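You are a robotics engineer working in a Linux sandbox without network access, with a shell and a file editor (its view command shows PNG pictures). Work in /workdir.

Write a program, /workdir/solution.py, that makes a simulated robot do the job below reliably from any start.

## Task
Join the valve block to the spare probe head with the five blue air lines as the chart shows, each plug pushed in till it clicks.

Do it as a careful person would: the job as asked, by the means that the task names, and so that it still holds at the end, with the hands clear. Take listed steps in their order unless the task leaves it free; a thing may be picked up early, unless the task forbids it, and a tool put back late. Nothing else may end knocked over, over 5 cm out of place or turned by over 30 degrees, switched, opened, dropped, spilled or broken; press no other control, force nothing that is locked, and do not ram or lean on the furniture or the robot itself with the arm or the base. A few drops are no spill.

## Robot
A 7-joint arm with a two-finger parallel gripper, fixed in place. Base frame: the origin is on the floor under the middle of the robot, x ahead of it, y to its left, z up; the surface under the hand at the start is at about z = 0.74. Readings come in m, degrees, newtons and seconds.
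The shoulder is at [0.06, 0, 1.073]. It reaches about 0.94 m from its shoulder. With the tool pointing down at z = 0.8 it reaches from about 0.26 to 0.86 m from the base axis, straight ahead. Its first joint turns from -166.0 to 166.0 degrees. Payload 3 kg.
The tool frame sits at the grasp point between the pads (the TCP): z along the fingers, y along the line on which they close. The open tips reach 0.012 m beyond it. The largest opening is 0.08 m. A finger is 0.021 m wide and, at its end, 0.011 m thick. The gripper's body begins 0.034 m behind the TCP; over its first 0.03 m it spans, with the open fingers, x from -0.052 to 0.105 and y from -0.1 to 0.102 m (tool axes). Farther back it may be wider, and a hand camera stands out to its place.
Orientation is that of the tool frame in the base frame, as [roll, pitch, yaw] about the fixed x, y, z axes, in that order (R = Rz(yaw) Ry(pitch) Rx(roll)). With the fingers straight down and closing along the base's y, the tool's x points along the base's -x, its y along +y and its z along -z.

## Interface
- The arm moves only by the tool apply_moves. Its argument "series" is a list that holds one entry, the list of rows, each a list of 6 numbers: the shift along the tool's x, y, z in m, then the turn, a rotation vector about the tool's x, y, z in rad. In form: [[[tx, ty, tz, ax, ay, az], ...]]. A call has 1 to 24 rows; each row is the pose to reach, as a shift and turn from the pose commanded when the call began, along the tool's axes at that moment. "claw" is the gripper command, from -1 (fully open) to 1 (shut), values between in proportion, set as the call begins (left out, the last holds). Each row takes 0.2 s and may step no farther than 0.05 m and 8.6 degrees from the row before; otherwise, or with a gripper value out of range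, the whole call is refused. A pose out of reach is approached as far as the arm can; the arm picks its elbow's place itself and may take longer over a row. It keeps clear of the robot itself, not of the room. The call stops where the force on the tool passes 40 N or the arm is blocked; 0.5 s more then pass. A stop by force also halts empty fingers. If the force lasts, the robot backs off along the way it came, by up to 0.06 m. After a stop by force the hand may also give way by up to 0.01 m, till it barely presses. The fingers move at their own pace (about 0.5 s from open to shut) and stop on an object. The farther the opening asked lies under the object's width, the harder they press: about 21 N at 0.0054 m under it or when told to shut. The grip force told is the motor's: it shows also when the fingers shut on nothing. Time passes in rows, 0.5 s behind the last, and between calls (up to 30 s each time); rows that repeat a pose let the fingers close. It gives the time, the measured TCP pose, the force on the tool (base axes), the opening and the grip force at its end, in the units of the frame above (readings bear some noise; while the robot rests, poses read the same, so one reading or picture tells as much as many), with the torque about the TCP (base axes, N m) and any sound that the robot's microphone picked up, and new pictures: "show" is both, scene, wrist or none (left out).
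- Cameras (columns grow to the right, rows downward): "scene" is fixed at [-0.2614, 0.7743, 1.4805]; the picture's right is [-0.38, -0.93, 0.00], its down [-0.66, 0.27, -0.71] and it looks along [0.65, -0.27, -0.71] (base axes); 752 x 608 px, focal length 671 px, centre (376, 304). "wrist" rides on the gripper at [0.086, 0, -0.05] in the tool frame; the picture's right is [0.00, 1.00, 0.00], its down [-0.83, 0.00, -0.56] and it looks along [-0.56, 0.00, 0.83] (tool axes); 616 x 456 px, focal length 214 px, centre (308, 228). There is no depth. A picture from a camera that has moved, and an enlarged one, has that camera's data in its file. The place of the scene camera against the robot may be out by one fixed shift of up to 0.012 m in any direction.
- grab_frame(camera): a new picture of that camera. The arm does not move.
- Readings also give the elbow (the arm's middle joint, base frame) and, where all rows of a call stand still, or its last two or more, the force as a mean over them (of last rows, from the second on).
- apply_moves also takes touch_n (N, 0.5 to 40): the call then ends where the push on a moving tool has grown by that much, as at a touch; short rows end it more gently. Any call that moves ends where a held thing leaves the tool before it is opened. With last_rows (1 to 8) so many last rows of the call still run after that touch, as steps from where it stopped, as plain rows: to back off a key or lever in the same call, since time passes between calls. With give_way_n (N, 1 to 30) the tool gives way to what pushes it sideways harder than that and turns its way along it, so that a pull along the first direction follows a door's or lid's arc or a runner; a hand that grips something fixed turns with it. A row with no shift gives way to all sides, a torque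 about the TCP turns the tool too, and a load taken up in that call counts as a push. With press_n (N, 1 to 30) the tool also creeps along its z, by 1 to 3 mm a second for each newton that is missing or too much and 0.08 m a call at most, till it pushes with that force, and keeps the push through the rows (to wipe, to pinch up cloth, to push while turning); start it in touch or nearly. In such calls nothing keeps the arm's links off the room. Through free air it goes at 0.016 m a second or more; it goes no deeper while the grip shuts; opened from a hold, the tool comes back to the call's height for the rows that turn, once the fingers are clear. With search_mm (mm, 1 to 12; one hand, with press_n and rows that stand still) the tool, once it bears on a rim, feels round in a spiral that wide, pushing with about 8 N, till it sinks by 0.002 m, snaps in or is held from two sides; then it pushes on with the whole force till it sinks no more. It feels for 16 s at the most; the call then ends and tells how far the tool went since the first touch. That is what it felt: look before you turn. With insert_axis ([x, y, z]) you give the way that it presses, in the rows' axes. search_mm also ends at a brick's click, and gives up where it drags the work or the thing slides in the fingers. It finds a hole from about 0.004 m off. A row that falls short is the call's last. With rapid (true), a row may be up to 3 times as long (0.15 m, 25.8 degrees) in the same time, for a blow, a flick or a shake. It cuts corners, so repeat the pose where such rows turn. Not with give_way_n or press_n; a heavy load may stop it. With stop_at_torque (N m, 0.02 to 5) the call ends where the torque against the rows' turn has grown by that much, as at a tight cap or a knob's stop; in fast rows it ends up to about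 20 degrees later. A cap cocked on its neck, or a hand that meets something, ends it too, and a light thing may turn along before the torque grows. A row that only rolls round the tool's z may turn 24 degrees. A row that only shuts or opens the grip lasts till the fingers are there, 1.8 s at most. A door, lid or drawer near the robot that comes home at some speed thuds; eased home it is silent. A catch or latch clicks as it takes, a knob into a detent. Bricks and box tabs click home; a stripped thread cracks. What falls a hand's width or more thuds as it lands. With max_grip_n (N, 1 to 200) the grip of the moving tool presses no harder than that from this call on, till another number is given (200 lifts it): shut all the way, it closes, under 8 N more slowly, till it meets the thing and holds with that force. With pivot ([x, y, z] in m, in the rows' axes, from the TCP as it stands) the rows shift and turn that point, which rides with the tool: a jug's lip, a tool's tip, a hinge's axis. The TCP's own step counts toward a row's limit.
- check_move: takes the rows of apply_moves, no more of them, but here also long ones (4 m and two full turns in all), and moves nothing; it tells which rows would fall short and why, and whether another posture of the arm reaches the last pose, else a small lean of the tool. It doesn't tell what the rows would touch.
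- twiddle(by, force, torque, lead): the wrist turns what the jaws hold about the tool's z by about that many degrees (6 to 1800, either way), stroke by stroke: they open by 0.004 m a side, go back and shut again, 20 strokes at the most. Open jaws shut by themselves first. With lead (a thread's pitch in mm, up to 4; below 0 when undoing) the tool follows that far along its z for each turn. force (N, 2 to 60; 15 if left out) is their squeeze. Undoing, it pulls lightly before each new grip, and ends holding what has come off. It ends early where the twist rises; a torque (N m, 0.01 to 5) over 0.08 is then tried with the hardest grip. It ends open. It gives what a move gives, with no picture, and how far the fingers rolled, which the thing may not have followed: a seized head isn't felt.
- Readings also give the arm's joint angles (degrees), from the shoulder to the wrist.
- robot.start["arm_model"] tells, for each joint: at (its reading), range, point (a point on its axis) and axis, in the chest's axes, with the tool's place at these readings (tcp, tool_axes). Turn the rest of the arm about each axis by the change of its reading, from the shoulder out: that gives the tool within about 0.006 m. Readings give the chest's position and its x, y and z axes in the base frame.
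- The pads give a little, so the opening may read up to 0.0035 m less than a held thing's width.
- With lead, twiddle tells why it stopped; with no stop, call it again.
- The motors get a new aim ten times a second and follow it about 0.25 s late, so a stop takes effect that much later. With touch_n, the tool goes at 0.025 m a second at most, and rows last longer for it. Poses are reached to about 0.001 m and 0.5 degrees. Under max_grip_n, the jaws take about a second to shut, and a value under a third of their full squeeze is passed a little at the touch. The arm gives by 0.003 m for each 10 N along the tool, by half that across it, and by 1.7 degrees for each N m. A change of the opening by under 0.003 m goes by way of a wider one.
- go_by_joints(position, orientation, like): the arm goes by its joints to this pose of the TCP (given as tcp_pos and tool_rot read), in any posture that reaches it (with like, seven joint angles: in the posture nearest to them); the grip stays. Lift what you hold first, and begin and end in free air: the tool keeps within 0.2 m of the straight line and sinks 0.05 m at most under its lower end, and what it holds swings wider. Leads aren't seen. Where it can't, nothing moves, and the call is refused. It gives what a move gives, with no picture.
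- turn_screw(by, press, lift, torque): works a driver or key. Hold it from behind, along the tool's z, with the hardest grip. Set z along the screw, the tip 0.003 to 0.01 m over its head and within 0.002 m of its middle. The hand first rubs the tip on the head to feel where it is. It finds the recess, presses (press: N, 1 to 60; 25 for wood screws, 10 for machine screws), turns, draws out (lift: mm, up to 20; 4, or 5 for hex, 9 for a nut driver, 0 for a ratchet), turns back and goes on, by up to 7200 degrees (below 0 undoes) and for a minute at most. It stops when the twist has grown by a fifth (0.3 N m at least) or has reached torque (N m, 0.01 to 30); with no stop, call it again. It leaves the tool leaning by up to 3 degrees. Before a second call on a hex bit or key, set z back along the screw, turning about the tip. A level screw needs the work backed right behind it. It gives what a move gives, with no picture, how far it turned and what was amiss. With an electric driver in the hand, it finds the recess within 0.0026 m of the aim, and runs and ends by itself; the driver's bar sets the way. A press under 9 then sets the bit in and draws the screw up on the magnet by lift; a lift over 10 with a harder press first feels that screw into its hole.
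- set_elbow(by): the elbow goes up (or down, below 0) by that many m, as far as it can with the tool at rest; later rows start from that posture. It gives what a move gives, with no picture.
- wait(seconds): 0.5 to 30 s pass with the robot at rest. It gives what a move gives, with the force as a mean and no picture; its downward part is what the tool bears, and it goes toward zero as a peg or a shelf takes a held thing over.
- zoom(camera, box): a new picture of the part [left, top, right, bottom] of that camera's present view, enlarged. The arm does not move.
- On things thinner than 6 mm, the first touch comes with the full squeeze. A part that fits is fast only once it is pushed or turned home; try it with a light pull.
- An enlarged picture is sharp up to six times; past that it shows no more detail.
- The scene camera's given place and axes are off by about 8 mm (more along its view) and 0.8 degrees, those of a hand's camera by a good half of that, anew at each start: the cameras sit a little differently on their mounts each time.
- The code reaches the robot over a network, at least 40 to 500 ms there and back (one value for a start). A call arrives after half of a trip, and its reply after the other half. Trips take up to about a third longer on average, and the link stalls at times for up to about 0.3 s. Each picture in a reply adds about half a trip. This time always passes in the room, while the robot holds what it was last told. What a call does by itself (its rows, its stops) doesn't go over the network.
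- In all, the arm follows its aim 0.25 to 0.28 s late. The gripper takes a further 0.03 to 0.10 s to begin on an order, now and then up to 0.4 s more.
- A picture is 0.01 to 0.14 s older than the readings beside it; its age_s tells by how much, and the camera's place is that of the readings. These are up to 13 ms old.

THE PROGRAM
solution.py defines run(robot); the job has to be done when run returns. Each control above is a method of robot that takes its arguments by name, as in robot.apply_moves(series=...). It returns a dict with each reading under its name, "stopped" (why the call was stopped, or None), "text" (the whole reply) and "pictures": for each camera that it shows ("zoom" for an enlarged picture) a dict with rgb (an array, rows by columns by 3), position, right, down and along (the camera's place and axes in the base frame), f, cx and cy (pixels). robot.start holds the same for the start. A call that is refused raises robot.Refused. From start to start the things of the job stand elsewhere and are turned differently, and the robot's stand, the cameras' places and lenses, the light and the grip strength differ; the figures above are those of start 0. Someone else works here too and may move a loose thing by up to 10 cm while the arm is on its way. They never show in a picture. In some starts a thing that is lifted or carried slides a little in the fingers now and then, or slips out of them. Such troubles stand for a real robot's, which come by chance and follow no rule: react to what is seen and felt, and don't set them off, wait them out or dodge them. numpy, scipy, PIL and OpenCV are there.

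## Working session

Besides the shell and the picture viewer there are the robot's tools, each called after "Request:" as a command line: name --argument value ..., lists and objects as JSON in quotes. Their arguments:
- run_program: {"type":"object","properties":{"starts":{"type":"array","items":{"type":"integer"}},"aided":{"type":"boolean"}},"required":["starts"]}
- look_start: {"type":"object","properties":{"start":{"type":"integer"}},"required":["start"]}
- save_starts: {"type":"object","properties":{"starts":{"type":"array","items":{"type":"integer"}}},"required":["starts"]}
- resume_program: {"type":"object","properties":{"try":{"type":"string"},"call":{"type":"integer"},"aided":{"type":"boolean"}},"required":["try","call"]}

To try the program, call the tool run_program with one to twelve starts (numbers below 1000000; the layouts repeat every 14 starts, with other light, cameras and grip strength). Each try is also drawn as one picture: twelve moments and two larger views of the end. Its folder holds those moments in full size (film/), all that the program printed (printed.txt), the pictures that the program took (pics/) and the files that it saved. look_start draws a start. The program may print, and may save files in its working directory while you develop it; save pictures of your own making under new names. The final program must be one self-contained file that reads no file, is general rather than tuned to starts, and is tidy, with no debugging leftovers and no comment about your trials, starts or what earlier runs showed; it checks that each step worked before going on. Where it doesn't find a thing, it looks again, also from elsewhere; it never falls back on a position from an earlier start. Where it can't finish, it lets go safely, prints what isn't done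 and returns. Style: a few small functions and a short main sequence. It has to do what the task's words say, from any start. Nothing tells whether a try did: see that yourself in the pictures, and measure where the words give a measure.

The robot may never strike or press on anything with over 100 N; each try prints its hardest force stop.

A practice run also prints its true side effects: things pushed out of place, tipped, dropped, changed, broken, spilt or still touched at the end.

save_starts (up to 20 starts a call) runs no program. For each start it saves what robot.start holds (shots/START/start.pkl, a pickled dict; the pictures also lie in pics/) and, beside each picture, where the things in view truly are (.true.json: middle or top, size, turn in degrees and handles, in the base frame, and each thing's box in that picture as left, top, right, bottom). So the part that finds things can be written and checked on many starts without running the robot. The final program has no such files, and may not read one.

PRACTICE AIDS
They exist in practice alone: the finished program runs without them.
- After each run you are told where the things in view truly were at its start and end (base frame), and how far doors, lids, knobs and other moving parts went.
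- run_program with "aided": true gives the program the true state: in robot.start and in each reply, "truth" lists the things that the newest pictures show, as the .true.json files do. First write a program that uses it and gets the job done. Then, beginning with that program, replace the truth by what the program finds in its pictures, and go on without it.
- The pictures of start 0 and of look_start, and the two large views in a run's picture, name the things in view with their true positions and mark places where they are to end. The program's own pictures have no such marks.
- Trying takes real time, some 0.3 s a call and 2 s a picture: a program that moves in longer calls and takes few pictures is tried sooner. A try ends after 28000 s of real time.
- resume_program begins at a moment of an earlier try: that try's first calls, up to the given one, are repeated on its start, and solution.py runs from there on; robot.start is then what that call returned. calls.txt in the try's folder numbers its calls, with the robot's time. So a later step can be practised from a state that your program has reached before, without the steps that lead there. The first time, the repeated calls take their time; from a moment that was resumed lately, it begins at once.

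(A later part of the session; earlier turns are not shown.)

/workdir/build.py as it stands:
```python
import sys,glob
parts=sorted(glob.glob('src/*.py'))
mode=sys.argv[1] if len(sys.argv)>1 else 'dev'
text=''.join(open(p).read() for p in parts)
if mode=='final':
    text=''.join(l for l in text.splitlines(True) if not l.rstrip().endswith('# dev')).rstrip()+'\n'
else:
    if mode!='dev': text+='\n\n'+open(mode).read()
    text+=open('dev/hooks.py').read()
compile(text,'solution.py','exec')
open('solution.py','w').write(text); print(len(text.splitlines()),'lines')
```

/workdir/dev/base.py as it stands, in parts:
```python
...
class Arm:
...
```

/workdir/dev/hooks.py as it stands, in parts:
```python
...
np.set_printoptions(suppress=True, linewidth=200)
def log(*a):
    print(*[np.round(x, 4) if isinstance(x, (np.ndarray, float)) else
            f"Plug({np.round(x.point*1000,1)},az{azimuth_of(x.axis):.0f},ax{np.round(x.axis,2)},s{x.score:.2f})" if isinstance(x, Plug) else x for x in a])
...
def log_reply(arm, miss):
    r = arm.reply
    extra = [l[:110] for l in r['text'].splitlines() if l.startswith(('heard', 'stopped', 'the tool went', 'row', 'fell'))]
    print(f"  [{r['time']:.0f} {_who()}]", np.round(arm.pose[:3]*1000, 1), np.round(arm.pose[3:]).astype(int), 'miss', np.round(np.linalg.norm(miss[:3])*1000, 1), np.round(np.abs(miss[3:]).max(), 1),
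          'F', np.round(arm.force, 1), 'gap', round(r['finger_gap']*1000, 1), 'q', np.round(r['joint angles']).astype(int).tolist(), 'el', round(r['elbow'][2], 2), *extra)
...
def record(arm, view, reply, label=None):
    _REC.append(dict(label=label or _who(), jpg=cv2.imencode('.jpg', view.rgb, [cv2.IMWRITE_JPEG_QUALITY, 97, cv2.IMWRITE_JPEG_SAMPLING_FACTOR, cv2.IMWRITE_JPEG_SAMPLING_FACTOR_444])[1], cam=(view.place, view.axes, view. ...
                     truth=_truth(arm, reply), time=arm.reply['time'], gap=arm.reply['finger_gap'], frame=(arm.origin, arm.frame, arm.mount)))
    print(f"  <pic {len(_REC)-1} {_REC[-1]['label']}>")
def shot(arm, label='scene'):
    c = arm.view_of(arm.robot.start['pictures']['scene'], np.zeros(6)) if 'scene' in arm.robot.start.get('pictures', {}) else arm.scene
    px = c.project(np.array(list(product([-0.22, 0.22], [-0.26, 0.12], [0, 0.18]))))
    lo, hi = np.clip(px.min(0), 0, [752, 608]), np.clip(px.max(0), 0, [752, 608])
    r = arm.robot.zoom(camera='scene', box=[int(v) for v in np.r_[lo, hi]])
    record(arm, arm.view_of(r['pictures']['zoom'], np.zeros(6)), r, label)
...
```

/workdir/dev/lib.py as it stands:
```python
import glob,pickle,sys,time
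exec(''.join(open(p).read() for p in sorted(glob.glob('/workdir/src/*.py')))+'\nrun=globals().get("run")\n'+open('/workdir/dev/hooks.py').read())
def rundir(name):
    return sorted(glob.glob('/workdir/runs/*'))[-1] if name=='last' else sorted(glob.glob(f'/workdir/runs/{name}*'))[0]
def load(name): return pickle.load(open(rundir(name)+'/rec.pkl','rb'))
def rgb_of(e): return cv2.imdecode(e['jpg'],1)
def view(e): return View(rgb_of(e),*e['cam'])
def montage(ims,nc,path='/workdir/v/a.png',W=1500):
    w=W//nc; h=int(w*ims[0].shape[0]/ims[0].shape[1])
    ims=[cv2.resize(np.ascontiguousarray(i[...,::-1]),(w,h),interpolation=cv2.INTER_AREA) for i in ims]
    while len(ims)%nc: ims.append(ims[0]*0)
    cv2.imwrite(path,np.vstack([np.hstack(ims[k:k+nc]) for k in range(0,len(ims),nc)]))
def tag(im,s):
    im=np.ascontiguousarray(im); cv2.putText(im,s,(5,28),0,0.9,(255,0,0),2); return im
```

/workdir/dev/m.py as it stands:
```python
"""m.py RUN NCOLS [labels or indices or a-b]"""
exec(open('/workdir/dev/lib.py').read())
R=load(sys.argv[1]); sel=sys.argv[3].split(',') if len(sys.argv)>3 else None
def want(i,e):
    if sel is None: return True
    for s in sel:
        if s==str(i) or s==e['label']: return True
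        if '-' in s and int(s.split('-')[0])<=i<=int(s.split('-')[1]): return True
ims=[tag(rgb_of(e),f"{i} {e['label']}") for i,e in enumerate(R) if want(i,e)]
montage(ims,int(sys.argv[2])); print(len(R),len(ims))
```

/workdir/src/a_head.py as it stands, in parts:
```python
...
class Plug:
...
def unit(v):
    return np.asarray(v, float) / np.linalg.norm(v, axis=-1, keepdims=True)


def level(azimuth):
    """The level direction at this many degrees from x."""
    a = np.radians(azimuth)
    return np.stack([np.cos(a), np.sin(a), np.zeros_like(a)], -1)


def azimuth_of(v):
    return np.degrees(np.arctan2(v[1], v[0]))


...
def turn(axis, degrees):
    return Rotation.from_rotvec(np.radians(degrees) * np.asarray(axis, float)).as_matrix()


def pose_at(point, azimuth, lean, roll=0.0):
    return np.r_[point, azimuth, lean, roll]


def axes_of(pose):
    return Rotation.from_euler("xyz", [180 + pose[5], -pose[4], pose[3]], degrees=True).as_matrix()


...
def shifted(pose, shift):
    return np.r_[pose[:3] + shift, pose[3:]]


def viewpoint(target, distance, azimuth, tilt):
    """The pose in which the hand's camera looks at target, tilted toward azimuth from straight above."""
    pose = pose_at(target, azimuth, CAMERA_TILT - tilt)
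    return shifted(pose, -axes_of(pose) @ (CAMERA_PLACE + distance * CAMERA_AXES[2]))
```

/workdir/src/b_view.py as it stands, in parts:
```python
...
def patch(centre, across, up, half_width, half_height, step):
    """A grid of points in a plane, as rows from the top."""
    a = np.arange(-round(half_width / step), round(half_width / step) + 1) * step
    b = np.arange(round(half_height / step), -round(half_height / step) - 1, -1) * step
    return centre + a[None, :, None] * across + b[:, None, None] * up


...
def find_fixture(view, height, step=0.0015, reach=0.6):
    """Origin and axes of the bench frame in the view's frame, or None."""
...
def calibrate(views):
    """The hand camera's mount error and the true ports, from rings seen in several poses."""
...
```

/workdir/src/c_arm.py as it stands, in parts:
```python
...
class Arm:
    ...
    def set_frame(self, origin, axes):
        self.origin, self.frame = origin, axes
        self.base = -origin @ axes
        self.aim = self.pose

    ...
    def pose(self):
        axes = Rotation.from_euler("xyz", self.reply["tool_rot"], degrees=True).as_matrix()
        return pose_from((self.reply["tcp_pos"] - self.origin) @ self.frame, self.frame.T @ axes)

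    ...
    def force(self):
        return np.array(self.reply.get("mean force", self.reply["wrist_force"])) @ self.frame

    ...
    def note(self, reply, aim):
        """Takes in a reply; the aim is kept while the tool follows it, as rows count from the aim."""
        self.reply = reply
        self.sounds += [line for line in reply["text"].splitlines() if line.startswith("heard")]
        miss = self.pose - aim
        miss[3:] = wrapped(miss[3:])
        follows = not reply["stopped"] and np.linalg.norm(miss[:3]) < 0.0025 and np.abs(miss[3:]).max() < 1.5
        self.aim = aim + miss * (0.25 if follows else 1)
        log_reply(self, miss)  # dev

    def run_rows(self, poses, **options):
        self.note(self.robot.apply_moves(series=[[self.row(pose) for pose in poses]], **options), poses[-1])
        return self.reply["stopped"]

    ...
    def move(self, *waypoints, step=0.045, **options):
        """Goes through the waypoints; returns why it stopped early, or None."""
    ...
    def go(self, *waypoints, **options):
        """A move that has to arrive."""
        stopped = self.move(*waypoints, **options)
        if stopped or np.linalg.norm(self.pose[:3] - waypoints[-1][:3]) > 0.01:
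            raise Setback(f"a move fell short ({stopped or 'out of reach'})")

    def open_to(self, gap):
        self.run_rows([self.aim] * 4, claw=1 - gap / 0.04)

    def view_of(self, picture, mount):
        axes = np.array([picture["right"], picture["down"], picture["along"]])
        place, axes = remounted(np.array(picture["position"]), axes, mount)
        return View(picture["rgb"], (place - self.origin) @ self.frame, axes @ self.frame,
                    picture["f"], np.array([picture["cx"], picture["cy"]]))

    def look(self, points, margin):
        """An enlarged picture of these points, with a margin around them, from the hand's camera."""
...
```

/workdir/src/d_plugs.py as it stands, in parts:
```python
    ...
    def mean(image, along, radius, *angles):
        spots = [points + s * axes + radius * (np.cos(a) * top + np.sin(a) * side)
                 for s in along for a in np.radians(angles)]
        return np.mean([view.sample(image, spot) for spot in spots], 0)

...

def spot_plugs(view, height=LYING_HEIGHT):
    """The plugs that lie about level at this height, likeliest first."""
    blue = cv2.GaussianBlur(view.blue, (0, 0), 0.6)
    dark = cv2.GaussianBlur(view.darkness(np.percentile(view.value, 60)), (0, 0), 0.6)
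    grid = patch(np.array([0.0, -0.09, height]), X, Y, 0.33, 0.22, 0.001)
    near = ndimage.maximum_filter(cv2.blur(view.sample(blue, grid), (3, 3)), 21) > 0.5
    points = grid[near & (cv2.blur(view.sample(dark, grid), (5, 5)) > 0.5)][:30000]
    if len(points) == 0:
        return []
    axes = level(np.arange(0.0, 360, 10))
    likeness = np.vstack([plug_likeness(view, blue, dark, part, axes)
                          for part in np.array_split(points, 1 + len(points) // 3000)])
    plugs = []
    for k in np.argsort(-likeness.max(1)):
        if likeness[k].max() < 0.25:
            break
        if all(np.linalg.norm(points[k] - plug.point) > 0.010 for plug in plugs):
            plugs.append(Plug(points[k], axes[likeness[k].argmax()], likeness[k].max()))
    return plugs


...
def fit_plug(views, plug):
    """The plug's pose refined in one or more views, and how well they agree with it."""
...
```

```bash
cd /workdir && python - <<'E'
s=open('src/d_plugs.py').read()
s=s.replace('''def spot_plugs(view, height=LYING_HEIGHT):
    """The plugs that lie about level at this height, likeliest first."""''','''def spot_plugs(view, centre, half_width, half_depth):
    """The plugs that lie about level in this area, likeliest first."""''')
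s=s.replace("patch(np.array([0.0, -0.09, height]), X, Y, 0.33, 0.22, 0.001)","patch(centre, X, Y, half_width, half_depth, 0.001)")
s=s.replace("likeness[k].max() < 0.25","likeness[k].max() < 0.15")
open('src/d_plugs.py','w').write(s)
E
cat > src/f_setup.py <<'E'
def find_bench(arm):
    """Sets the arm's frame on the fixture, calibrates the hand's camera there and returns the ports."""
    found = find_fixture(arm.view_of(arm.robot.start["pictures"]["scene"], np.zeros(6)), BENCH_HEIGHT)
    arm.set_frame(*found)
    middle = PORTS.mean(0)
    arm.go(shifted(arm.pose, max(0.25 - arm.pose[2], 0) * Z), viewpoint(middle, 0.26, FRONT, 20), claw=-1)
    origin, axes = find_fixture(arm.look(PORTS, 0.06), 0.0, reach=0.3)
    arm.set_frame(arm.origin + arm.frame @ origin, arm.frame @ axes)
    views = []
    for azimuth, tilt, distance in ((-135, 25, 0.22), (-90, 45, 0.24), (-45, 25, 0.22), (-90, 0, 0.26)):
        arm.go(viewpoint(middle, distance, azimuth, tilt))
        views.append(arm.look(PORTS, 0.02))
    arm.mount, ports = calibrate(views)
    origin, axes = ports[:5].mean(0) - PORTS[2], turn(Z, azimuth_of(ports[4] - ports[0]))
    arm.set_frame(arm.origin + arm.frame @ origin, arm.frame @ axes)
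    return (ports - origin) @ axes


def survey(arm):
    """Pictures of the mat from above."""
    arm.go(viewpoint(np.array([0.0, -0.02, 0.0]), 0.30, FRONT, 10), claw=-1)
    return [arm.look([[x - 0.15, y - 0.085, 0], [x + 0.15, y + 0.085, 0], [x - 0.15, y + 0.085, 0], [x + 0.15, y - 0.085, 0]], 0.015)
            for x in (-0.15, 0.15) for y in (-0.2, -0.02)]


E
cat > dev/e1.py <<'E'
def run(robot):
    arm = Arm(robot)
    ports = find_bench(arm); log(ports); log(arm.origin, arm.frame[:,0], arm.base)
    arm.go(viewpoint(np.array([0.05, 0.25, 0.225]), 0.3, FRONT, 62))
    arm.look([[-0.15,0.217,0.176],[0.25,0.217,0.176],[-0.15,0.29,0.29],[0.25,0.29,0.29]], 0.01)
    vs = survey(arm)
    arm.look([[-0.3,-0.28,0],[0.3,-0.28,0],[0.3,0.07,0],[-0.3,0.07,0]], 0.01)
    r = robot.check_move(series=[[arm.row(p) for p in (shifted(arm.aim, 0.05*Z), pose_at([-0.25,0,0.02],-60,45), pose_at([-0.6,0.3,0.02],-60,45))]])
    print({k:v for k,v in r.items() if k!='truth'})
    r = robot.check_move(series=[[arm.row(p) for p in (shifted(arm.aim, 0.05*Z), pose_at([0,-0.2,0.02],-60,45))]])
    print({k:v for k,v in r.items() if k!='truth'})
    plugs = [p for v in vs for p in spot_plugs(v, np.array([0,-0.1,LYING_HEIGHT]), 0.32, 0.2)]
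    plugs.sort(key=lambda p: -p.score)
    for p in plugs: log(p)
    for side in (-1, 1):
        p = [p for p in plugs if p.point[0]*side > 0.1 and p.point[1] < -0.1][0]
        g = pose_at(p.point + 0.0098*Z, azimuth_of(p.axis), 45)
        s = unit(np.cross(Z, p.axis)); s = s*np.sign(s @ (np.array([0,-0.15,0]) - p.point))
        arm.go(shifted(g, 0.2*Z), shifted(g, 0.09*Z + 0.07*s), claw=0.3); arm.look(p.point, 0.045)
        arm.go(shifted(g, 0.09*Z), shifted(g, 0.045*Z)); arm.look(p.point, 0.04)
        arm.go(shifted(g, 0.2*Z), pose_at([0,-0.12,0.22], FRONT, 30))
E
python build.py dev/e1.py
```

```text
510 lines
```

Request:
run_program --starts '[0,3,6,11]' --aided true

```text
start 0: the program crashed; ended at 16 s after 9 calls; force stops 0; side effects: none; picture: runs/008_start0/film.png
truly, at the start (base frame, m): blue air line middle [0.216, 0.482, 0.743]; air line plug middle [0.096, 0.601, 0.746], turned 132.0 degrees; air line plug middle [0.33, 0.358, 0.746], turned 126.0 degrees; blue air line middle [0.285, 0.466, 0.743]; air line plug middle [0.179, 0.598, 0.746], turned 126.0 degrees; air line plug middle [0.385, 0.331, 0.746], turned 120.0 degrees; blue air line middle [0.234, 0.566, 0.743]; air line plug middle [0.12, 0.69, 0.746], turned 130.0 degrees; air line plug middle [0.345, 0.438, 0.746], turned 124.0 degrees; blue air line middle [0.275, 0.612, 0.743]; air line plug middle [0.152, 0.728, 0.746], turned 134.0 degrees; air line plug middle [0.393, 0.492, 0.746], turned 128.0 degrees; blue air line middle [0.295, 0.654, 0.743]; air line plug middle [0.168, 0.765, 0.746], turned 136.0 degrees; air line plug middle [0.418, 0.539, 0.746], turned 130.0 degrees; bearing shell middle [0.429, 0.292, 0.75], turned -45.0 degrees
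truly, at the end (base frame, m): blue air line middle [0.216, 0.482, 0.743]; air line plug middle [0.096, 0.601, 0.746], turned 132.0 degrees; air line plug middle [0.33, 0.358, 0.746], turned 126.0 degrees; blue air line middle [0.285, 0.466, 0.743]; air line plug middle [0.179, 0.598, 0.746], turned 126.0 degrees; air line plug middle [0.385, 0.331, 0.746], turned 120.0 degrees; blue air line middle [0.234, 0.566, 0.743]; air line plug middle [0.12, 0.69, 0.746], turned 130.0 degrees; air line plug middle [0.345, 0.438, 0.746], turned 124.0 degrees; blue air line middle [0.275, 0.612, 0.743]; air line plug middle [0.152, 0.728, 0.746], turned 134.0 degrees; air line plug middle [0.393, 0.492, 0.746], turned 128.0 degrees; blue air line middle [0.295, 0.654, 0.743]; air line plug middle [0.168, 0.765, 0.746], turned 136.0 degrees; air line plug middle [0.418, 0.539, 0.746], turned 130.0 degrees; air line chart middle [0.566, 0.824, 0.953], turned -47.0 degrees
  [4 find_bench] [  3.3  22.8 249.8] [-91  14   0] miss 7.7 0.9 F [-0.6 -0.4  0.5] gap 80.2 q [60, 66, 9, 24, -4, 103, 20] el 1.13
  <pic 0 find_bench>
  [7 find_bench] [-11.3  37.1 211.4] [-135    9    0] miss 1.5 0.3 F [-0.2 -0.6  0.1] gap 80.2 q [60, 48, 3, 62, 6, 74, 60] el 1.22
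  <pic 1 find_bench>
  [11 find_bench] [ -0.3 -27.5 212.1] [-90 -11   0] miss 1.6 0.2 F [-0.4  0.7 -0.2] gap 80.2 q [60, 26, 6, 103, -10, 41, 26] el 1.32
  <pic 2 find_bench>
  [14 find_bench] [ 13.1  37.9 210.3] [-45   9   0] miss 2.5 0.2 F [ 0.1 -0.1  0.3] gap 80.2 q [56, 51, 12, 58, -14, 81, -22] el 1.21
  <pic 3 find_bench>
  [16 find_bench] [ 10.9  46.6 215.7] [-52  13   0] miss 53.6 37.9 F [-0.2  0.8 -0.1] gap 80.2 q [60, 67, 9, 28, -12, 98, -18] el 1.12
real time 21
Traceback (most recent call last):
  File "solution.py", line 508, in run
    try: _run(robot)
         ~~~~^^^^^^^
  File "solution.py", line 455, in run
    ports = find_bench(arm); log(ports); log(arm.origin, arm.frame[:,0], arm.base)
  File "solution.py", line 436, in find_bench
    arm.go(viewpoint(middle, distance, azimuth, tilt))
    ~~~~~~^^^^^^^^^^^^^^^^^^^^^^^^^^^^^^^^^^^^^^^^^^^^
  File "solution.py", line 286, in go
    raise Setback(f"a move fell short ({stopped or 'out of reach'})")
<run_path>.Setback: a move fell short (out of reach)

start 3: the program ran to its end; ended at 43 s after 30 calls; force stops 0; side effects: none; picture: runs/008_start3/film.png
truly, at the start (base frame, m): blue air line middle [0.356, 0.266, 0.743]; air line plug middle [0.353, 0.435, 0.746], turned 90.0 degrees; air line plug middle [0.356, 0.097, 0.746], turned 85.0 degrees; blue air line middle [0.319, 0.174, 0.743]; air line plug middle [0.319, 0.343, 0.746], turned 87.0 degrees; air line plug middle [0.313, 0.005, 0.746], turned 81.0 degrees; blue air line middle [0.448, 0.136, 0.762]; air line plug middle [0.574, 0.223, 0.753], turned 167.0 degrees; air line plug middle [0.369, -0.002, 0.746], turned 39.0 degrees; blue air line middle [0.418, 0.19, 0.743]; air line plug middle [0.411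, 0.359, 0.746], turned 90.0 degrees; air line plug middle [0.42, 0.021, 0.746], turned 85.0 degrees; blue air line middle [0.44, 0.257, 0.743]; air line plug middle [0.432, 0.426, 0.746], turned 90.0 degrees; air line plug middle [0.443, 0.089, 0.746], turned 84.0 degrees; spring retainer middle [0.31, 0.464, 0.757], turned -90.0 degrees
truly, at the end (base frame, m): blue air line middle [0.356, 0.266, 0.743]; air line plug middle [0.353, 0.435, 0.746], turned 90.0 degrees; air line plug middle [0.356, 0.097, 0.746], turned 85.0 degrees; blue air line middle [0.319, 0.174, 0.743]; air line plug middle [0.319, 0.343, 0.746], turned 87.0 degrees; air line plug middle [0.313, 0.005, 0.746], turned 81.0 degrees; blue air line middle [0.448, 0.136, 0.762]; air line plug middle [0.574, 0.223, 0.753], turned 167.0 degrees; air line plug middle [0.369, -0.002, 0.746], turned 39.0 degrees; blue air line middle [0.418, 0.19, 0.743]; air line plug middle [0.411, 0.359, 0.746], turned 90.0 degrees; air line plug middle [0.42, 0.021, 0.746], turned 85.0 degrees; blue air line middle [0.44, 0.257, 0.743]; air line plug middle [0.432, 0.426, 0.746], turned 90.0 degrees; air line plug middle [0.443, 0.089, 0.746], turned 84.0 degrees; spring retainer middle [0.31, 0.464, 0.757], turned -90.0 degrees
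 'row 2, 3 (row 2: the arm is stretched; short by 0.01 m and 1.0 degrees; no clear posture reaches the last pose from here)', 'pictures': {}}
{'stopped': None, 'text': 'every row is in reach', 'every row is in reach': '', 'pictures': {}}
Plug([ 165.  -100.     6.5],az0,ax[1. 0. 0.],s1.00)
Plug([ 98.  -77.    6.5],az0,ax[1. 0. 0.],s0.99)
Plug([ 165.  -100.     6.5],az0,ax[1. 0. 0.],s0.99)
Plug([ 98.  -77.    6.5],az0,ax[1. 0. 0.],s0.99)
Plug([ 188.  -148.     6.5],az-10,ax[ 0.98 -0.17  0.  ],s0.99)
Plug([ 181.  -206.     6.5],az0,ax[1. 0. 0.],s0.98)
Plug([  90.  -164.     6.5],az0,ax[1. 0. 0.],s0.98)
Plug([-223.   -88.     6.5],az180,ax[-1.  0.  0.],s0.74)
Plug([-232.  -168.     6.5],az180,ax[-1.  0.  0.],s0.71)
Plug([-139.  -201.     6.5],az180,ax[-1.  0.  0.],s0.67)
Plug([-155.  -108.     6.5],az180,ax[-1.  0.  0.],s0.67)
Plug([-154.  -108.     6.5],az180,ax[-1.  0.  0.],s0.65)
Plug([-223.   -87.     6.5],az180,ax[-1.  0.  0.],s0.55)
Plug([-15.   51.    6.5],az10,ax[0.98 0.17 0.  ],s0.48)
Plug([-26.   58.    6.5],az100,ax[-0.17  0.98  0.  ],s0.47)
Plug([-1.   5.   6.5],az100,ax[-0.17  0.98  0.  ],s0.43)
Plug([-15.   49.    6.5],az0,ax[1. 0. 0.],s0.36)
Plug([-28.   35.    6.5],az-110,ax[-0.34 -0.94  0.  ],s0.36)
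Plug([-1.   5.   6.5],az100,ax[-0.17  0.98  0.  ],s0.30)
Plug([-16.   41.    6.5],az30,ax[0.87 0.5  0.  ],s0.30)
Plug([-123.  -195.     6.5],az40,ax[0.77 0.64 0.  ],s0.25)
Plug([-14.   38.    6.5],az30,ax[0.87 0.5  0.  ],s0.20)
Plug([-216.  -162.     6.5],az40,ax[0.77 0.64 0.  ],s0.19)
Plug([-133.  -193.     6.5],az110,ax[-0.34  0.94  0.  ],s0.17)
Plug([ 10.  -13.    6.5],az30,ax[0.87 0.5  0.  ],s0.17)
  [27 run] [-231.3  -98.2  107. ] [-180   45    0] miss 1.0 0.2 F [ 0.2 -0.7 -0.8] gap 27.8 q [85, 26, -39, 132, 109, 43, 46] el 1.33
  <pic 11 run>
  [29 run] [-233.4 -170.5   61. ] [-180   45    0] miss 2.9 0.3 F [-0.4  0.3 -0.3] gap 27.8 q [91, 29, -36, 137, 124, 43, 37] el 1.32
  <pic 12 run>
  [33 run] [   1.9 -118.1  219.5] [-90  30   0] miss 2.7 0.2 F [0.7 0.5 0.4] gap 27.8 q [73, -2, -48, 136, 11, 73, 19] el 1.39
  [37 run] [ 175.1 -219.1  106.7] [-10  45   0] miss 2.3 0.5 F [ 0.5 -0.3 -0.1] gap 27.8 q [73, -5, -48, 166, -47, 59, -15] el 1.39
  <pic 13 run>
  [39 run] [ 189.8 -145.7   59.7] [-10  45   0] miss 3.3 0.5 F [-0.  -0.2  0.3] gap 27.8 q [66, 19, -45, 155, -38, 43, -26] el 1.35
  <pic 14 run>
  [43 run] [  -3.8 -122.6  223.4] [-90  30   0] miss 5.7 0.2 F [-0.2  0.7 -0.8] gap 27.8 q [70, -2, -45, 136, 11, 74, 20] el 1.39
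real time 59

start 6: the program crashed; ended at 14 s after 9 calls; force stops 0; side effects: none; picture: runs/008_start6/film.png
truly, at the start (base frame, m): blue air line middle [0.056, 0.447, 0.743]; air line plug middle [-0.064, 0.566, 0.746], turned 132.0 degrees; air line plug middle [0.171, 0.324, 0.746], turned 127.0 degrees; blue air line middle [0.116, 0.453, 0.743]; air line plug middle [-0.004, 0.572, 0.746], turned 132.0 degrees; air line plug middle [0.232, 0.331, 0.746], turned 127.0 degrees; blue air line middle [0.15, 0.492, 0.743]; air line plug middle [0.017, 0.596, 0.746], turned 138.0 degrees; air line plug middle [0.279, 0.384, 0.746], turned 131.0 degrees; blue air line middle [0.093, 0.576, 0.743]; air line plug middle [-0.027, 0.695, 0.746], turned 133.0 degrees; air line plug middle [0.207, 0.452, 0.746], turned 124.0 degrees; blue air line middle [0.123, 0.608, 0.743]; air line plug middle [0.013, 0.736, 0.746], turned 128.0 degrees; air line plug middle [0.229, 0.477, 0.746], turned 122.0 degrees; spring retainer middle [-0.144, 0.653, 0.757], turned -45.0 degrees
truly, at the end (base frame, m): blue air line middle [0.056, 0.447, 0.743]; air line plug middle [-0.064, 0.566, 0.746], turned 132.0 degrees; air line plug middle [0.171, 0.324, 0.746], turned 127.0 degrees; blue air line middle [0.116, 0.453, 0.743]; air line plug middle [-0.004, 0.572, 0.746], turned 132.0 degrees; air line plug middle [0.232, 0.331, 0.746], turned 127.0 degrees; blue air line middle [0.15, 0.492, 0.743]; air line plug middle [0.017, 0.596, 0.746], turned 138.0 degrees; air line plug middle [0.279, 0.384, 0.746], turned 131.0 degrees; blue air line middle [0.093, 0.576, 0.743]; air line plug middle [-0.027, 0.695, 0.746], turned 133.0 degrees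; air line plug middle [0.207, 0.452, 0.746], turned 124.0 degrees; blue air line middle [0.123, 0.608, 0.743]; air line plug middle [0.013, 0.736, 0.746], turned 128.0 degrees; air line plug middle [0.229, 0.477, 0.746], turned 122.0 degrees; air line chart middle [0.382, 0.777, 0.953], turned -45.0 degrees
  [4 find_bench] [ -0.   26.5 251.9] [-90  14   0] miss 4.5 0.1 F [ 0.  -1.  -0.2] gap 79.9 q [52, 26, 27, 97, -4, 72, 34] el 1.33
  <pic 0 find_bench>
  [8 find_bench] [-11.2  39.6 207.1] [-135    9    0] miss 4.7 0.3 F [-0.1  0.9 -0.4] gap 79.9 q [59, 30, 19, 97, -1, 57, 76] el 1.31
  <pic 1 find_bench>
  [10 find_bench] [  0.7 -28.9 210.5] [-90 -11   0] miss 0.9 0.3 F [-0.1 -0.1 -0.2] gap 79.9 q [59, 15, 22, 122, -20, 37, 50] el 1.36
  <pic 2 find_bench>
  [12 find_bench] [ 10.8  36.2 209.8] [-45   9   0] miss 0.7 0.2 F [ 0.1  0.4 -1. ] gap 79.9 q [53, 32, 28, 94, -18, 67, -4] el 1.3
  <pic 3 find_bench>
  [14 find_bench] [  2.8  79.  238.7] [-82  30   0] miss 13.1 7.8 F [-0.5 -0.6  0.4] gap 79.9 q [65, 67, 21, 26, -7, 116, 24] el 1.13
real time 18
Traceback (most recent call last):
  File "solution.py", line 508, in run
    try: _run(robot)
         ~~~~^^^^^^^
  File "solution.py", line 455, in run
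    ports = find_bench(arm); log(ports); log(arm.origin, arm.frame[:,0], arm.base)
  File "solution.py", line 436, in find_bench
    arm.go(viewpoint(middle, distance, azimuth, tilt))
    ~~~~~~^^^^^^^^^^^^^^^^^^^^^^^^^^^^^^^^^^^^^^^^^^^^
  File "solution.py", line 286, in go
    raise Setback(f"a move fell short ({stopped or 'out of reach'})")
<run_path>.Setback: a move fell short (out of reach)

start 11: the program crashed; ended at 14 s after 9 calls; force stops 0; side effects: none; picture: runs/008_start11/film.png
truly, at the start (base frame, m): blue air line middle [0.113, 0.498, 0.743]; air line plug middle [-0.012, 0.611, 0.746], turned 135.0 degrees; air line plug middle [0.234, 0.381, 0.746], turned 129.0 degrees; blue air line middle [0.151, 0.591, 0.743]; air line plug middle [0.065, 0.737, 0.747], turned 123.0 degrees; air line plug middle [0.232, 0.443, 0.747], turned 120.0 degrees; blue air line middle [0.238, 0.711, 0.81]; air line plug middle [0.349, 0.81, 0.831], turned 127.0 degrees; air line plug middle [0.178, 0.575, 0.749], turned -17.0 degrees; blue air line middle [0.177, 0.578, 0.744]; air line plug middle [0.036, 0.67, 0.746], turned 15.0 degrees; air line plug middle [0.312, 0.479, 0.746], turned 92.0 degrees; blue air line middle [0.26, 0.595, 0.743]; air line plug middle [0.143, 0.716, 0.746], turned 131.0 degrees; air line plug middle [0.373, 0.469, 0.746], turned 125.0 degrees; rod cap middle [0.411, 0.331, 0.754], turned -45.0 degrees
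truly, at the end (base frame, m): blue air line middle [0.113, 0.498, 0.743]; air line plug middle [-0.012, 0.611, 0.746], turned 135.0 degrees; air line plug middle [0.234, 0.381, 0.746], turned 129.0 degrees; blue air line middle [0.151, 0.591, 0.743]; air line plug middle [0.065, 0.737, 0.747], turned 123.0 degrees; air line plug middle [0.232, 0.443, 0.747], turned 120.0 degrees; blue air line middle [0.238, 0.711, 0.81]; air line plug middle [0.349, 0.81, 0.831], turned 127.0 degrees; air line plug middle [0.178, 0.575, 0.749], turned -17.0 degrees; blue air line middle [0.177, 0.578, 0.744]; air line plug middle [0.036, 0.67, 0.746], turned 15.0 degrees; air line plug middle [0.312, 0.479, 0.746], turned 92.0 degrees; blue air line middle [0.26, 0.595, 0.743]; air line plug middle [0.143, 0.716, 0.746], turned 131.0 degrees; air line plug middle [0.373, 0.469, 0.746], turned 125.0 degrees; air line chart middle [0.482, 0.839, 0.953], turned -45.0 degrees
  [3 find_bench] [ -0.4  30.9 250.3] [-90  14   0] miss 2.0 0.2 F [-0.5  0.1 -0.8] gap 79.8 q [66, 50, 6, 52, 1, 90, 25] el 1.21
  <pic 0 find_bench>
  [6 find_bench] [-10.5  36.2 210.5] [-135    9    0] miss 0.9 0.3 F [ 0.1 -1.1  1. ] gap 79.8 q [67, 42, 0, 73, 9, 69, 64] el 1.25
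  <pic 1 find_bench>
  [9 find_bench] [  0.5 -29.8 208.5] [-90 -11   0] miss 2.7 0.1 F [-0.9 -0.4 -0.7] gap 79.8 q [71, 24, 0, 108, -8, 40, 33] el 1.33
  <pic 2 find_bench>
  [12 find_bench] [ 11.   35.7 211.8] [-45   9   0] miss 1.6 0.1 F [-0.6 -0.  -0.1] gap 79.8 q [63, 44, 9, 69, -10, 76, -17] el 1.24
  <pic 3 find_bench>
  [14 find_bench] [  8.6  52.3 221.3] [-59  16   0] miss 45.4 31.4 F [0.1 0.1 0. ] gap 79.8 q [66, 66, 6, 27, -7, 103, -7] el 1.12
real time 20
Traceback (most recent call last):
  File "solution.py", line 508, in run
    try: _run(robot)
         ~~~~^^^^^^^
  File "solution.py", line 455, in run
    ports = find_bench(arm); log(ports); log(arm.origin, arm.frame[:,0], arm.base)
  File "solution.py", line 436, in find_bench
    arm.go(viewpoint(middle, distance, azimuth, tilt))
    ~~~~~~^^^^^^^^^^^^^^^^^^^^^^^^^^^^^^^^^^^^^^^^^^^^
  File "solution.py", line 286, in go
    raise Setback(f"a move fell short ({stopped or 'out of reach'})")
<run_path>.Setback: a move fell short (out of reach)
```

```bash
cd /workdir && head -60 runs/008_start3/printed.txt | cut -c1-330; tail -3 runs/008_start0/calls.txt | cut -c1-300; python dev/m.py 008_start3 4
```

```text
  [3 find_bench] [ -0.4  28.2 247.3] [-90  14   0] miss 2.1 0.3 F [-0.3  0.5  1.2] gap 79.9 q [54, 12, -34, 117, 12, 68, 13] el 1.37
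  <pic 0 find_bench>
  [6 find_bench] [ -9.4  37.7 212.4] [-135    9    0] miss 3.3 0.1 F [-0.5  0.6 -0.2] gap 79.9 q [59, 12, -40, 125, 20, 52, 52] el 1.37
  <pic 1 find_bench>
  [9 find_bench] [ -1.2 -29.1 210.7] [-90 -11   0] miss 1.4 0.2 F [-0.6  0.4 -0.5] gap 79.9 q [61, -7, -38, 148, -18, 29, 39] el 1.4
  <pic 2 find_bench>
  [11 find_bench] [ 10.5  36.6 209.5] [-45  10   0] miss 1.2 0.4 F [ 0.2 -0.9 -0.7] gap 79.9 q [63, 14, -43, 123, 6, 56, -29] el 1.37
  <pic 3 find_bench>
  [14 find_bench] [ -0.4  90.7 243.9] [-90  34   0] miss 0.6 0.2 F [ 0.9  0.1 -0.1] gap 79.9 q [46, 40, -41, 82, 28, 103, 2] el 1.28
  <pic 4 find_bench>
calibrate 36 0.7 [  3.7   1.8  -2.4  -5.4  -6.9  -1.9  -5.   -0.4  -0.1 160.8  -5.1  -0.3  -0.3 122.6]
[[-0.096   0.      0.036 ]
 [-0.048   0.      0.036 ]
 [ 0.      0.      0.036 ]
 [ 0.048   0.      0.036 ]
 [ 0.096   0.      0.036 ]
 [-0.1279  0.0952  0.1119]
 [-0.0639  0.0952  0.1119]
 [ 0.0001  0.0951  0.1119]
 [ 0.0641  0.0951  0.1119]
 [ 0.1281  0.095   0.1119]]
[0.5196 0.1969 0.7399] [ 0.0028 -1.      0.    ] [ 0.1954 -0.5201 -0.7399]
  [18 run] [ 50.7  84.1 361.6] [-90 -28   0] miss 0.8 0.1 F [1.  0.4 0.5] gap 79.9 q [67, -14, -50, 133, -34, 34, 40] el 1.39
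  <pic 5 run>
  [20 survey] [  0.8 -14.5 213.2] [-90  24   0] miss 1.6 0.1 F [-0.5 -0.7 -0.1] gap 79.9 q [71, 18, -53, 120, 22, 75, 6] el 1.36
  <pic 6 survey>
  <pic 7 survey>
  <pic 8 survey>
  <pic 9 survey>
  <pic 10 run>
{'stopped': None, 'text': 'would fall short: row 2, 3 (row 2: the arm is stretched; short by 0.01 m and 1.0 degrees; no clear posture reaches the last pose from here)', 'would fall short': 'row 2, 3 (row 2: the arm is stretched; short by 0.01 m and 1.0 degrees; no clear posture reaches the last pose from here)', 'pictures': {}}
{'stopped': None, 'text': 'every row is in reach', 'every row is in reach': '', 'pictures': {}}
Plug([ 165.  -100.     6.5],az0,ax[1. 0. 0.],s1.00)
Plug([ 98.  -77.    6.5],az0,ax[1. 0. 0.],s0.99)
Plug([ 165.  -100.     6.5],az0,ax[1. 0. 0.],s0.99)
Plug([ 98.  -77.    6.5],az0,ax[1. 0. 0.],s0.99)
Plug([ 188.  -148.     6.5],az-10,ax[ 0.98 -0.17  0.  ],s0.99)
Plug([ 181.  -206.     6.5],az0,ax[1. 0. 0.],s0.98)
Plug([  90.  -164.     6.5],az0,ax[1. 0. 0.],s0.98)
Plug([-223.   -88.     6.5],az180,ax[-1.  0.  0.],s0.74)
Plug([-232.  -168.     6.5],az180,ax[-1.  0.  0.],s0.71)
Plug([-139.  -201.     6.5],az180,ax[-1.  0.  0.],s0.67)
Plug([-155.  -108.     6.5],az180,ax[-1.  0.  0.],s0.67)
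Plug([-154.  -108.     6.5],az180,ax[-1.  0.  0.],s0.65)
Plug([-223.   -87.     6.5],az180,ax[-1.  0.  0.],s0.55)
Plug([-15.   51.    6.5],az10,ax[0.98 0.17 0.  ],s0.48)
Plug([-26.   58.    6.5],az100,ax[-0.17  0.98  0.  ],s0.47)
Plug([-1.   5.   6.5],az100,ax[-0.17  0.98  0.  ],s0.43)
Plug([-15.   49.    6.5],az0,ax[1. 0. 0.],s0.36)
Plug([-28.   35.    6.5],az-110,ax[-0.34 -0.94  0.  ],s0.36)
Plug([-1.   5.   6.5],az100,ax[-0.17  0.98  0.  ],s0.30)
Plug([-16.   41.    6.5],az30,ax[0.87 0.5  0.  ],s0.30)
Plug([-123.  -195.     6.5],az40,ax[0.77 0.64 0.  ],s0.25)
Plug([-14.   38.    6.5],az30,ax[0.87 0.5  0.  ],s0.20)
Plug([-216.  -162.     6.5],az40,ax[0.77 0.64 0.  ],s0.19)
Plug([-133.  -193.     6.5],az110,ax[-0.34  0.94  0.  ],s0.17)
Plug([ 10.  -13.    6.5],az30,ax[0.87 0.5  0.  ],s0.17)
  [27 run] [-231.3  -98.2  107. ] [-180   45    0] miss 1.0 0.2 F [ 0.2 -0.7 -0.8] gap 27.8 q [85, 26, -39, 132, 109, 43, 46] el 1.33
  <pic 11 run>
  [29 run] [-233.4 -170.5   61. ] [-180   45    0] miss 2.9 0.3 F [-0.4  0.3 -0.3] gap 27.8 q [91, 29, -36, 137, 124, 43, 37] el 1.32
7 13.9 s apply_moves
8 14.3 s zoom
9 16.1 s apply_moves
15 15
```

View /workdir/v/a.png

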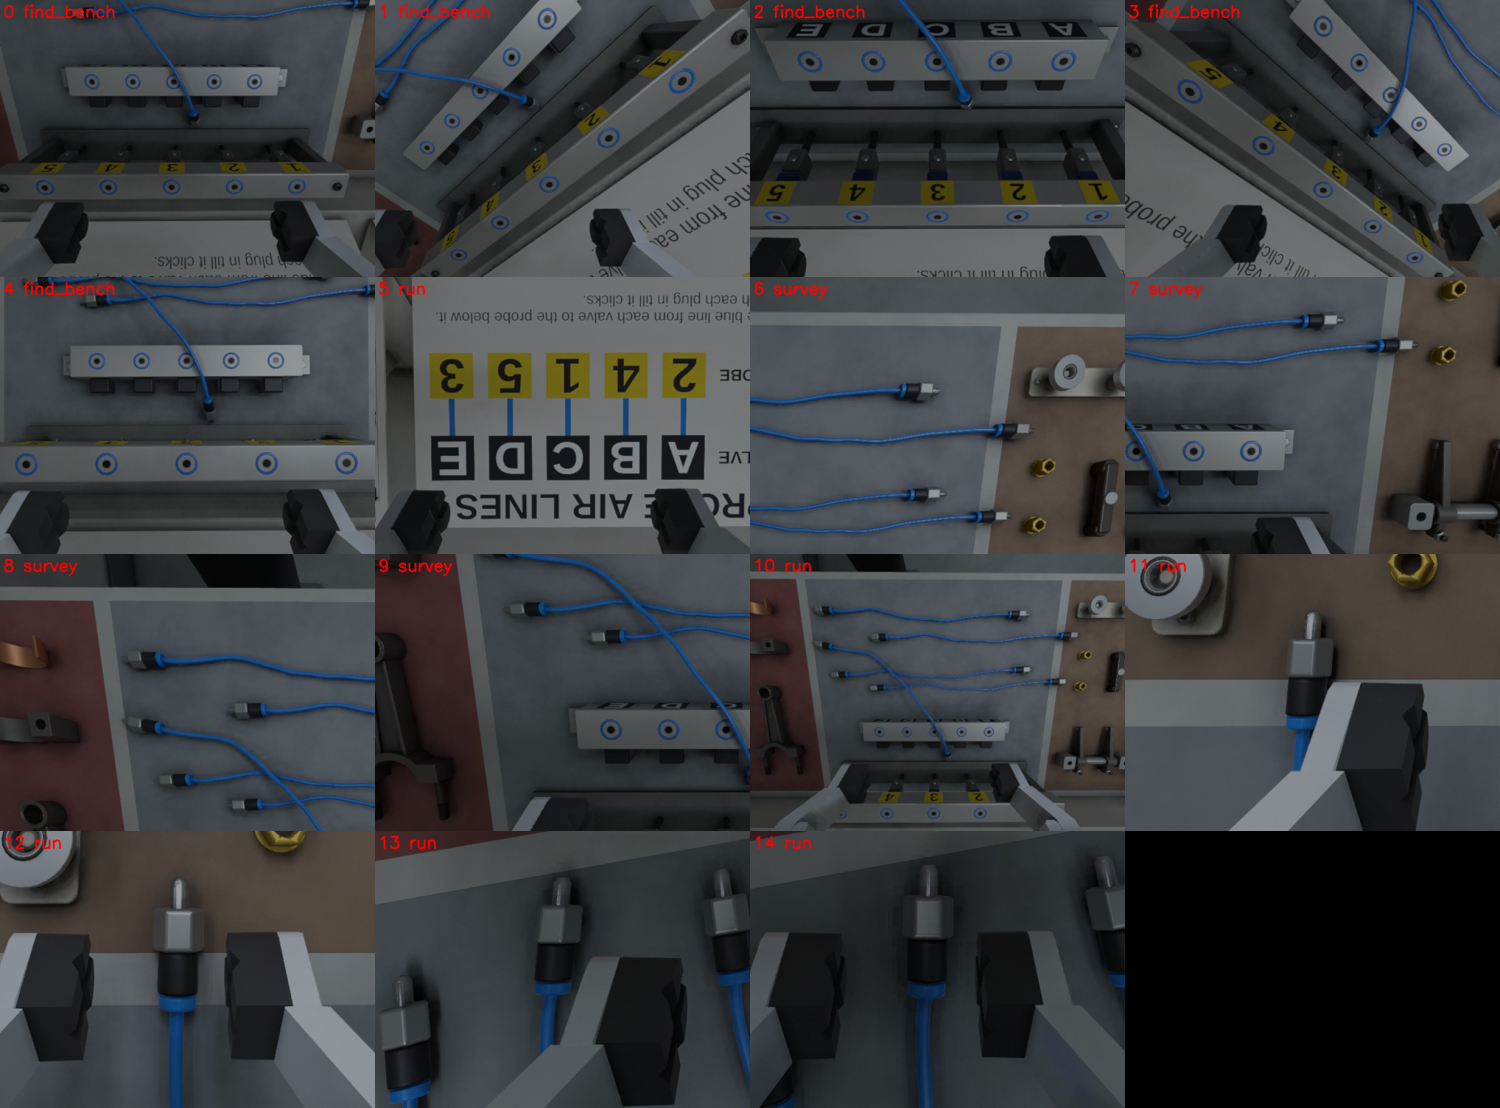

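```bash
cd /workdir && python - <<'E'
s=open('dev/hooks.py').read()
s=s.replace("def log(*a):\n    print(","_LOG = open('log.txt','w',buffering=1) if 'robot_link' in ' '.join(_sys.argv) or __name__=='<run_path>' else _sys.stdout\ndef _p(*a): print(*a, file=_LOG)\ndef log(*a):\n    _p(")
s=s.replace('    print(f"  [','    _p(f"  [').replace('    print(f"  <pic','    _p(f"  <pic')
s=s.replace("extra = [l[:110] for l in r['text'].splitlines() if l.startswith(('heard', 'stopped', 'the tool went', 'row', 'fell'))]",
 "extra = [l[:170] for l in r['text'].splitlines() if not l.startswith(('time','tcp_pos','tool_rot','wrist_force','mean force','moment','finger_','joint','elbow','chest','truth'))]")
open('dev/hooks.py','w').write(s)
s=open('src/c_arm.py').read()
a=s.index("        follows = not"); b=s.index("        log_reply")
s=s[:a]+'''        self.aim = aim + miss * (1 if reply["stopped"] else 0.1)
'''+s[b:]
open('src/c_arm.py','w').write(s)
E
cat > src/f_setup.py <<'E'
def find_bench(arm):
    """Sets the arm's frame on the fixture, calibrates the hand's camera there and returns the ports."""
    found = find_fixture(arm.view_of(arm.robot.start["pictures"]["scene"], np.zeros(6)), BENCH_HEIGHT)
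    arm.set_frame(*found)
    middle = PORTS.mean(0)
    arm.move(shifted(arm.pose, max(0.25 - arm.pose[2], 0) * Z), viewpoint(middle, 0.26, FRONT, 30), claw=-1)
    origin, axes = find_fixture(arm.look(PORTS, 0.06), 0.0, reach=0.3)
    arm.set_frame(arm.origin + arm.frame @ origin, arm.frame @ axes)
    views = []
    for azimuth, tilt, distance in ((-135, 25, 0.22), (-90, 48, 0.24), (-45, 25, 0.22), (-90, 18, 0.22)):
        arm.move(viewpoint(middle, distance, azimuth, tilt))
        views.append(arm.look(PORTS, 0.02))
    arm.mount, ports = calibrate(views)
    origin, axes = ports[:5].mean(0) - PORTS[2], turn(Z, azimuth_of(ports[4] - ports[0]))
    arm.set_frame(arm.origin + arm.frame @ origin, arm.frame @ axes)
    return (ports - origin) @ axes


def survey(arm):
    """Pictures of the mat from above."""
    arm.go(viewpoint(np.array([0.0, -0.045, 0.0]), 0.30, FRONT, 18), claw=-1)
    return [arm.look(patch(np.array([x, y, 0]), X, Y, 0.15, 0.075, 0.075).reshape(-1, 3), 0.015)
            for x in (-0.15, 0.15) for y in (-0.2, -0.02)]


E
cat > dev/e2.py <<'E'
def grasp_pose(plug):
    az = azimuth_of(plug.axis); pitch = np.degrees(np.arcsin(plug.axis[2]))
    return pose_at(plug.point + 0.0098*Z, az, 45)

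def take(arm, p):
    g = grasp_pose(p)
    s = unit(np.cross(Z, p.axis)); s = s*np.sign(s @ (np.array([0,-0.15,0]) - p.point))
    v1 = shifted(viewpoint(p.point, 0.19, g[3], 0), 0.07*s)
    arm.go(np.r_[v1[:2], 0.2, v1[3:]], v1, claw=0.35); a = arm.look(p.point, 0.045)
    c = spot_plugs(a, p.point, 0.03, 0.03)[0]; c = fit_plug([a], c); log('first', c); g = grasp_pose(c)
    arm.go(shifted(g, 0.08*Z), shifted(g, 0.045*Z)); b = arm.look(p.point, 0.04)
    c = fit_plug([a, b], c); log('both', c); g = grasp_pose(c)
    arm.go(shifted(g, 0.015*Z)); arm.move(g, step=0.004, touch_n=6)
    arm.open_to(0); 
    held = Plug((c.point - arm.pose[:3]) @ axes_of(arm.pose), np.array([1,0,1])/2**0.5); held.point[1] = 0
    log('held', held); inhand(arm)
    return held

def inhand(arm):
    return arm.look(arm.pose[:3] + axes_of(arm.pose) @ np.array([-0.002,0,0.012]), 0.027)

def holding(held, point, az):
    """pose that holds the plug upright with its tip at point"""
    pose = pose_at(np.zeros(3), az, -45)
    return shifted(pose, point - axes_of(pose) @ (held.point + TIP*held.axis))

def insert(arm, held, port, az):
    arm.go(holding(held, port + 0.012*Z, az), step=0.02); inhand(arm); shot(arm)
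    arm.go(holding(held, port + 0.004*Z, az), step=0.004)
    arm.move(holding(held, port - 0.009*Z, az), step=0.002, touch_n=4)
    log('depth', (holding(held, port, az) - arm.pose)[:3]*1000)
    arm.sounds.clear()
    if holding(held, port, az)[2] - arm.pose[2] < 0.003:
        arm.run_rows([arm.aim]*6, press_n=12, search_mm=5, insert_axis=[float(v) for v in -Z @ axes_of(arm.aim)])
        log('depth', (holding(held, port, az) - arm.pose)[:3]*1000)
    for k in range(6):
        if any('snap' in s for s in arm.sounds) or arm.force[2] > 24: break
        arm.run_rows([shifted(arm.aim, -0.002*i*Z) for i in (1,2,2,2)])
        log('depth', (holding(held, port, az) - arm.pose)[:3]*1000)
    arm.run_rows([shifted(arm.aim, (arm.force[2]-2)/1700*Z)]*3)
    arm.open_to(0.026); inhand(arm)
    back = -axes_of(arm.aim)[:,2]
    arm.go(shifted(arm.aim, 0.03*back), shifted(arm.aim, 0.03*back + 0.07*level(az) + 0.06*Z), step=0.015); shot(arm)

def run(robot):
    arm = Arm(robot)
    ports = find_bench(arm)
    for valve, probe in ((4,7),(3,9),(2,5)):
        vs = survey(arm)
        plugs = [p for v in vs for p in spot_plugs(v, np.array([0,-0.16,LYING_HEIGHT]), 0.32, 0.12) if p.score > 0.4]
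        p = min([p for p in plugs if p.point[0] < 0], key=lambda p: p.point[1]); log('pick', p)
        held = take(arm, p)
        spot = np.array([0.09, -0.205, 0]); out = unit((spot - ports[valve])*[1,1,0]); az = azimuth_of(out)
        g = arm.aim
        arm.go(shifted(g, 0.04*Z), pose_at([g[0]*0.3, -0.16, 0.25], g[3], 45), pose_at(spot + 0.38*Z + 0.07*out, az, 45), step=0.03)
        arm.note(robot.wait(seconds=2), arm.aim); shot(arm); arm.look(spot, 0.2)
        arm.go(pose_at(spot + 0.31*Z + 0.07*out, az, 45), pose_at(spot + 0.22*Z - 0.03*out, az, 45), pose_at(ports[valve]*[1,1,0] + 0.06*out + 0.14*Z, az, 20), step=0.02); shot(arm)
        arm.go(holding(held, ports[valve] + 0.06*Z, az - 30), step=0.02); shot(arm)
        insert(arm, held, ports[valve], az - 30)
        arm.go(viewpoint(spot, 0.26, FRONT, 5)); v = arm.look(spot, 0.13)
        c = [p for p in spot_plugs(v, spot + LYING_HEIGHT*Z, 0.12, 0.1) if p.axis @ out > 0.6 and p.score > 0.3]; log(*c)
        held = take(arm, c[0]); g = arm.aim
        arm.go(shifted(g, 0.04*Z), pose_at(ports[valve]*[1,1,0] + 0.14*out + 0.2*Z, FRONT, 30), step=0.03); shot(arm)
        arm.go(holding(held, ports[probe] + 0.07*Z - 0.08*Y, FRONT), step=0.03); shot(arm)
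        arm.go(holding(held, ports[probe] + 0.05*Z, FRONT), step=0.03)
        insert(arm, held, ports[probe], FRONT)
        arm.go(pose_at([0,-0.15,0.3], FRONT, -10)); shot(arm); arm.look(PORTS, 0.1)
E
python build.py dev/e2.py
```

```text
557 lines
```

Request:
run_program --starts '[10]' --aided true

```text
start 10: the program crashed; ended at 162 s after 105 calls; force stops 1, the hardest at 40 N; side effects: none; picture: runs/009_start10/film.png
truly, at the start (base frame, m): blue air line middle [0.075, 0.4, 0.743]; air line plug middle [-0.047, 0.518, 0.746], turned 133.0 degrees; air line plug middle [0.192, 0.279, 0.746], turned 127.0 degrees; blue air line middle [0.067, 0.467, 0.743]; air line plug middle [-0.054, 0.585, 0.746], turned 133.0 degrees; air line plug middle [0.184, 0.345, 0.746], turned 127.0 degrees; blue air line middle [0.131, 0.474, 0.743]; air line plug middle [0.001, 0.582, 0.746], turned 137.0 degrees; air line plug middle [0.257, 0.362, 0.746], turned 132.0 degrees; blue air line middle [0.16, 0.509, 0.743]; air line plug middle [0.039, 0.626, 0.746], turned 132.0 degrees; air line plug middle [0.277, 0.387, 0.746], turned 123.0 degrees; blue air line middle [0.181, 0.56, 0.743]; air line plug middle [0.063, 0.681, 0.746], turned 131.0 degrees; air line plug middle [0.294, 0.435, 0.746], turned 126.0 degrees; rod cap middle [0.34, 0.261, 0.754], turned -45.0 degrees
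truly, at the end (base frame, m): blue air line middle [0.314, 0.563, 0.857]; air line plug middle [0.296, 0.509, 0.786], turned 26.0 degrees; air line plug middle [0.296, 0.645, 0.861], turned -29.0 degrees; blue air line middle [0.253, 0.488, 0.782]; air line plug middle [0.262, 0.543, 0.787], turned 32.0 degrees; air line plug middle [0.15, 0.383, 0.746], turned -52.0 degrees; blue air line middle [0.131, 0.474, 0.743]; air line plug middle [0.001, 0.582, 0.746], turned 137.0 degrees; blue air line middle [0.16, 0.509, 0.743]; air line plug middle [0.039, 0.626, 0.746], turned 133.0 degrees; air line plug middle [0.277, 0.387, 0.746], turned 120.0 degrees; blue air line middle [0.181, 0.559, 0.743]; air line plug middle [0.063, 0.681, 0.747], turned 136.0 degrees; air line plug middle [0.294, 0.434, 0.747], turned 133.0 degrees; connecting rod middle [0.448, 0.369, 0.75], turned -45.0 degrees; air line chart middle [0.398, 0.765, 0.953], turned -44.0 degrees
real time 284
Traceback (most recent call last):
  File "solution.py", line 555, in run
    try: _run(robot)
         ~~~~^^^^^^^
  File "solution.py", line 510, in run
    insert(arm, held, ports[valve], az - 30)
    ~~~~~~^^^^^^^^^^^^^^^^^^^^^^^^^^^^^^^^^^
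  File "solution.py", line 494, in insert
    arm.go(shifted(arm.aim, 0.03*back), shifted(arm.aim, 0.03*back + 0.07*level(az) + 0.06*Z), step=0.015); shot(arm)
    ~~~~~~^^^^^^^^^^^^^^^^^^^^^^^^^^^^^^^^^^^^^^^^^^^^^^^^^^^^^^^^^^^^^^^^^^^^^^^^^^^^^^^^^^^^^^^^^^^^^^^^
  File "solution.py", line 285, in go
    raise Setback(f"a move fell short ({stopped or 'out of reach'})")
<run_path>.Setback: a move fell short (out of reach)
```

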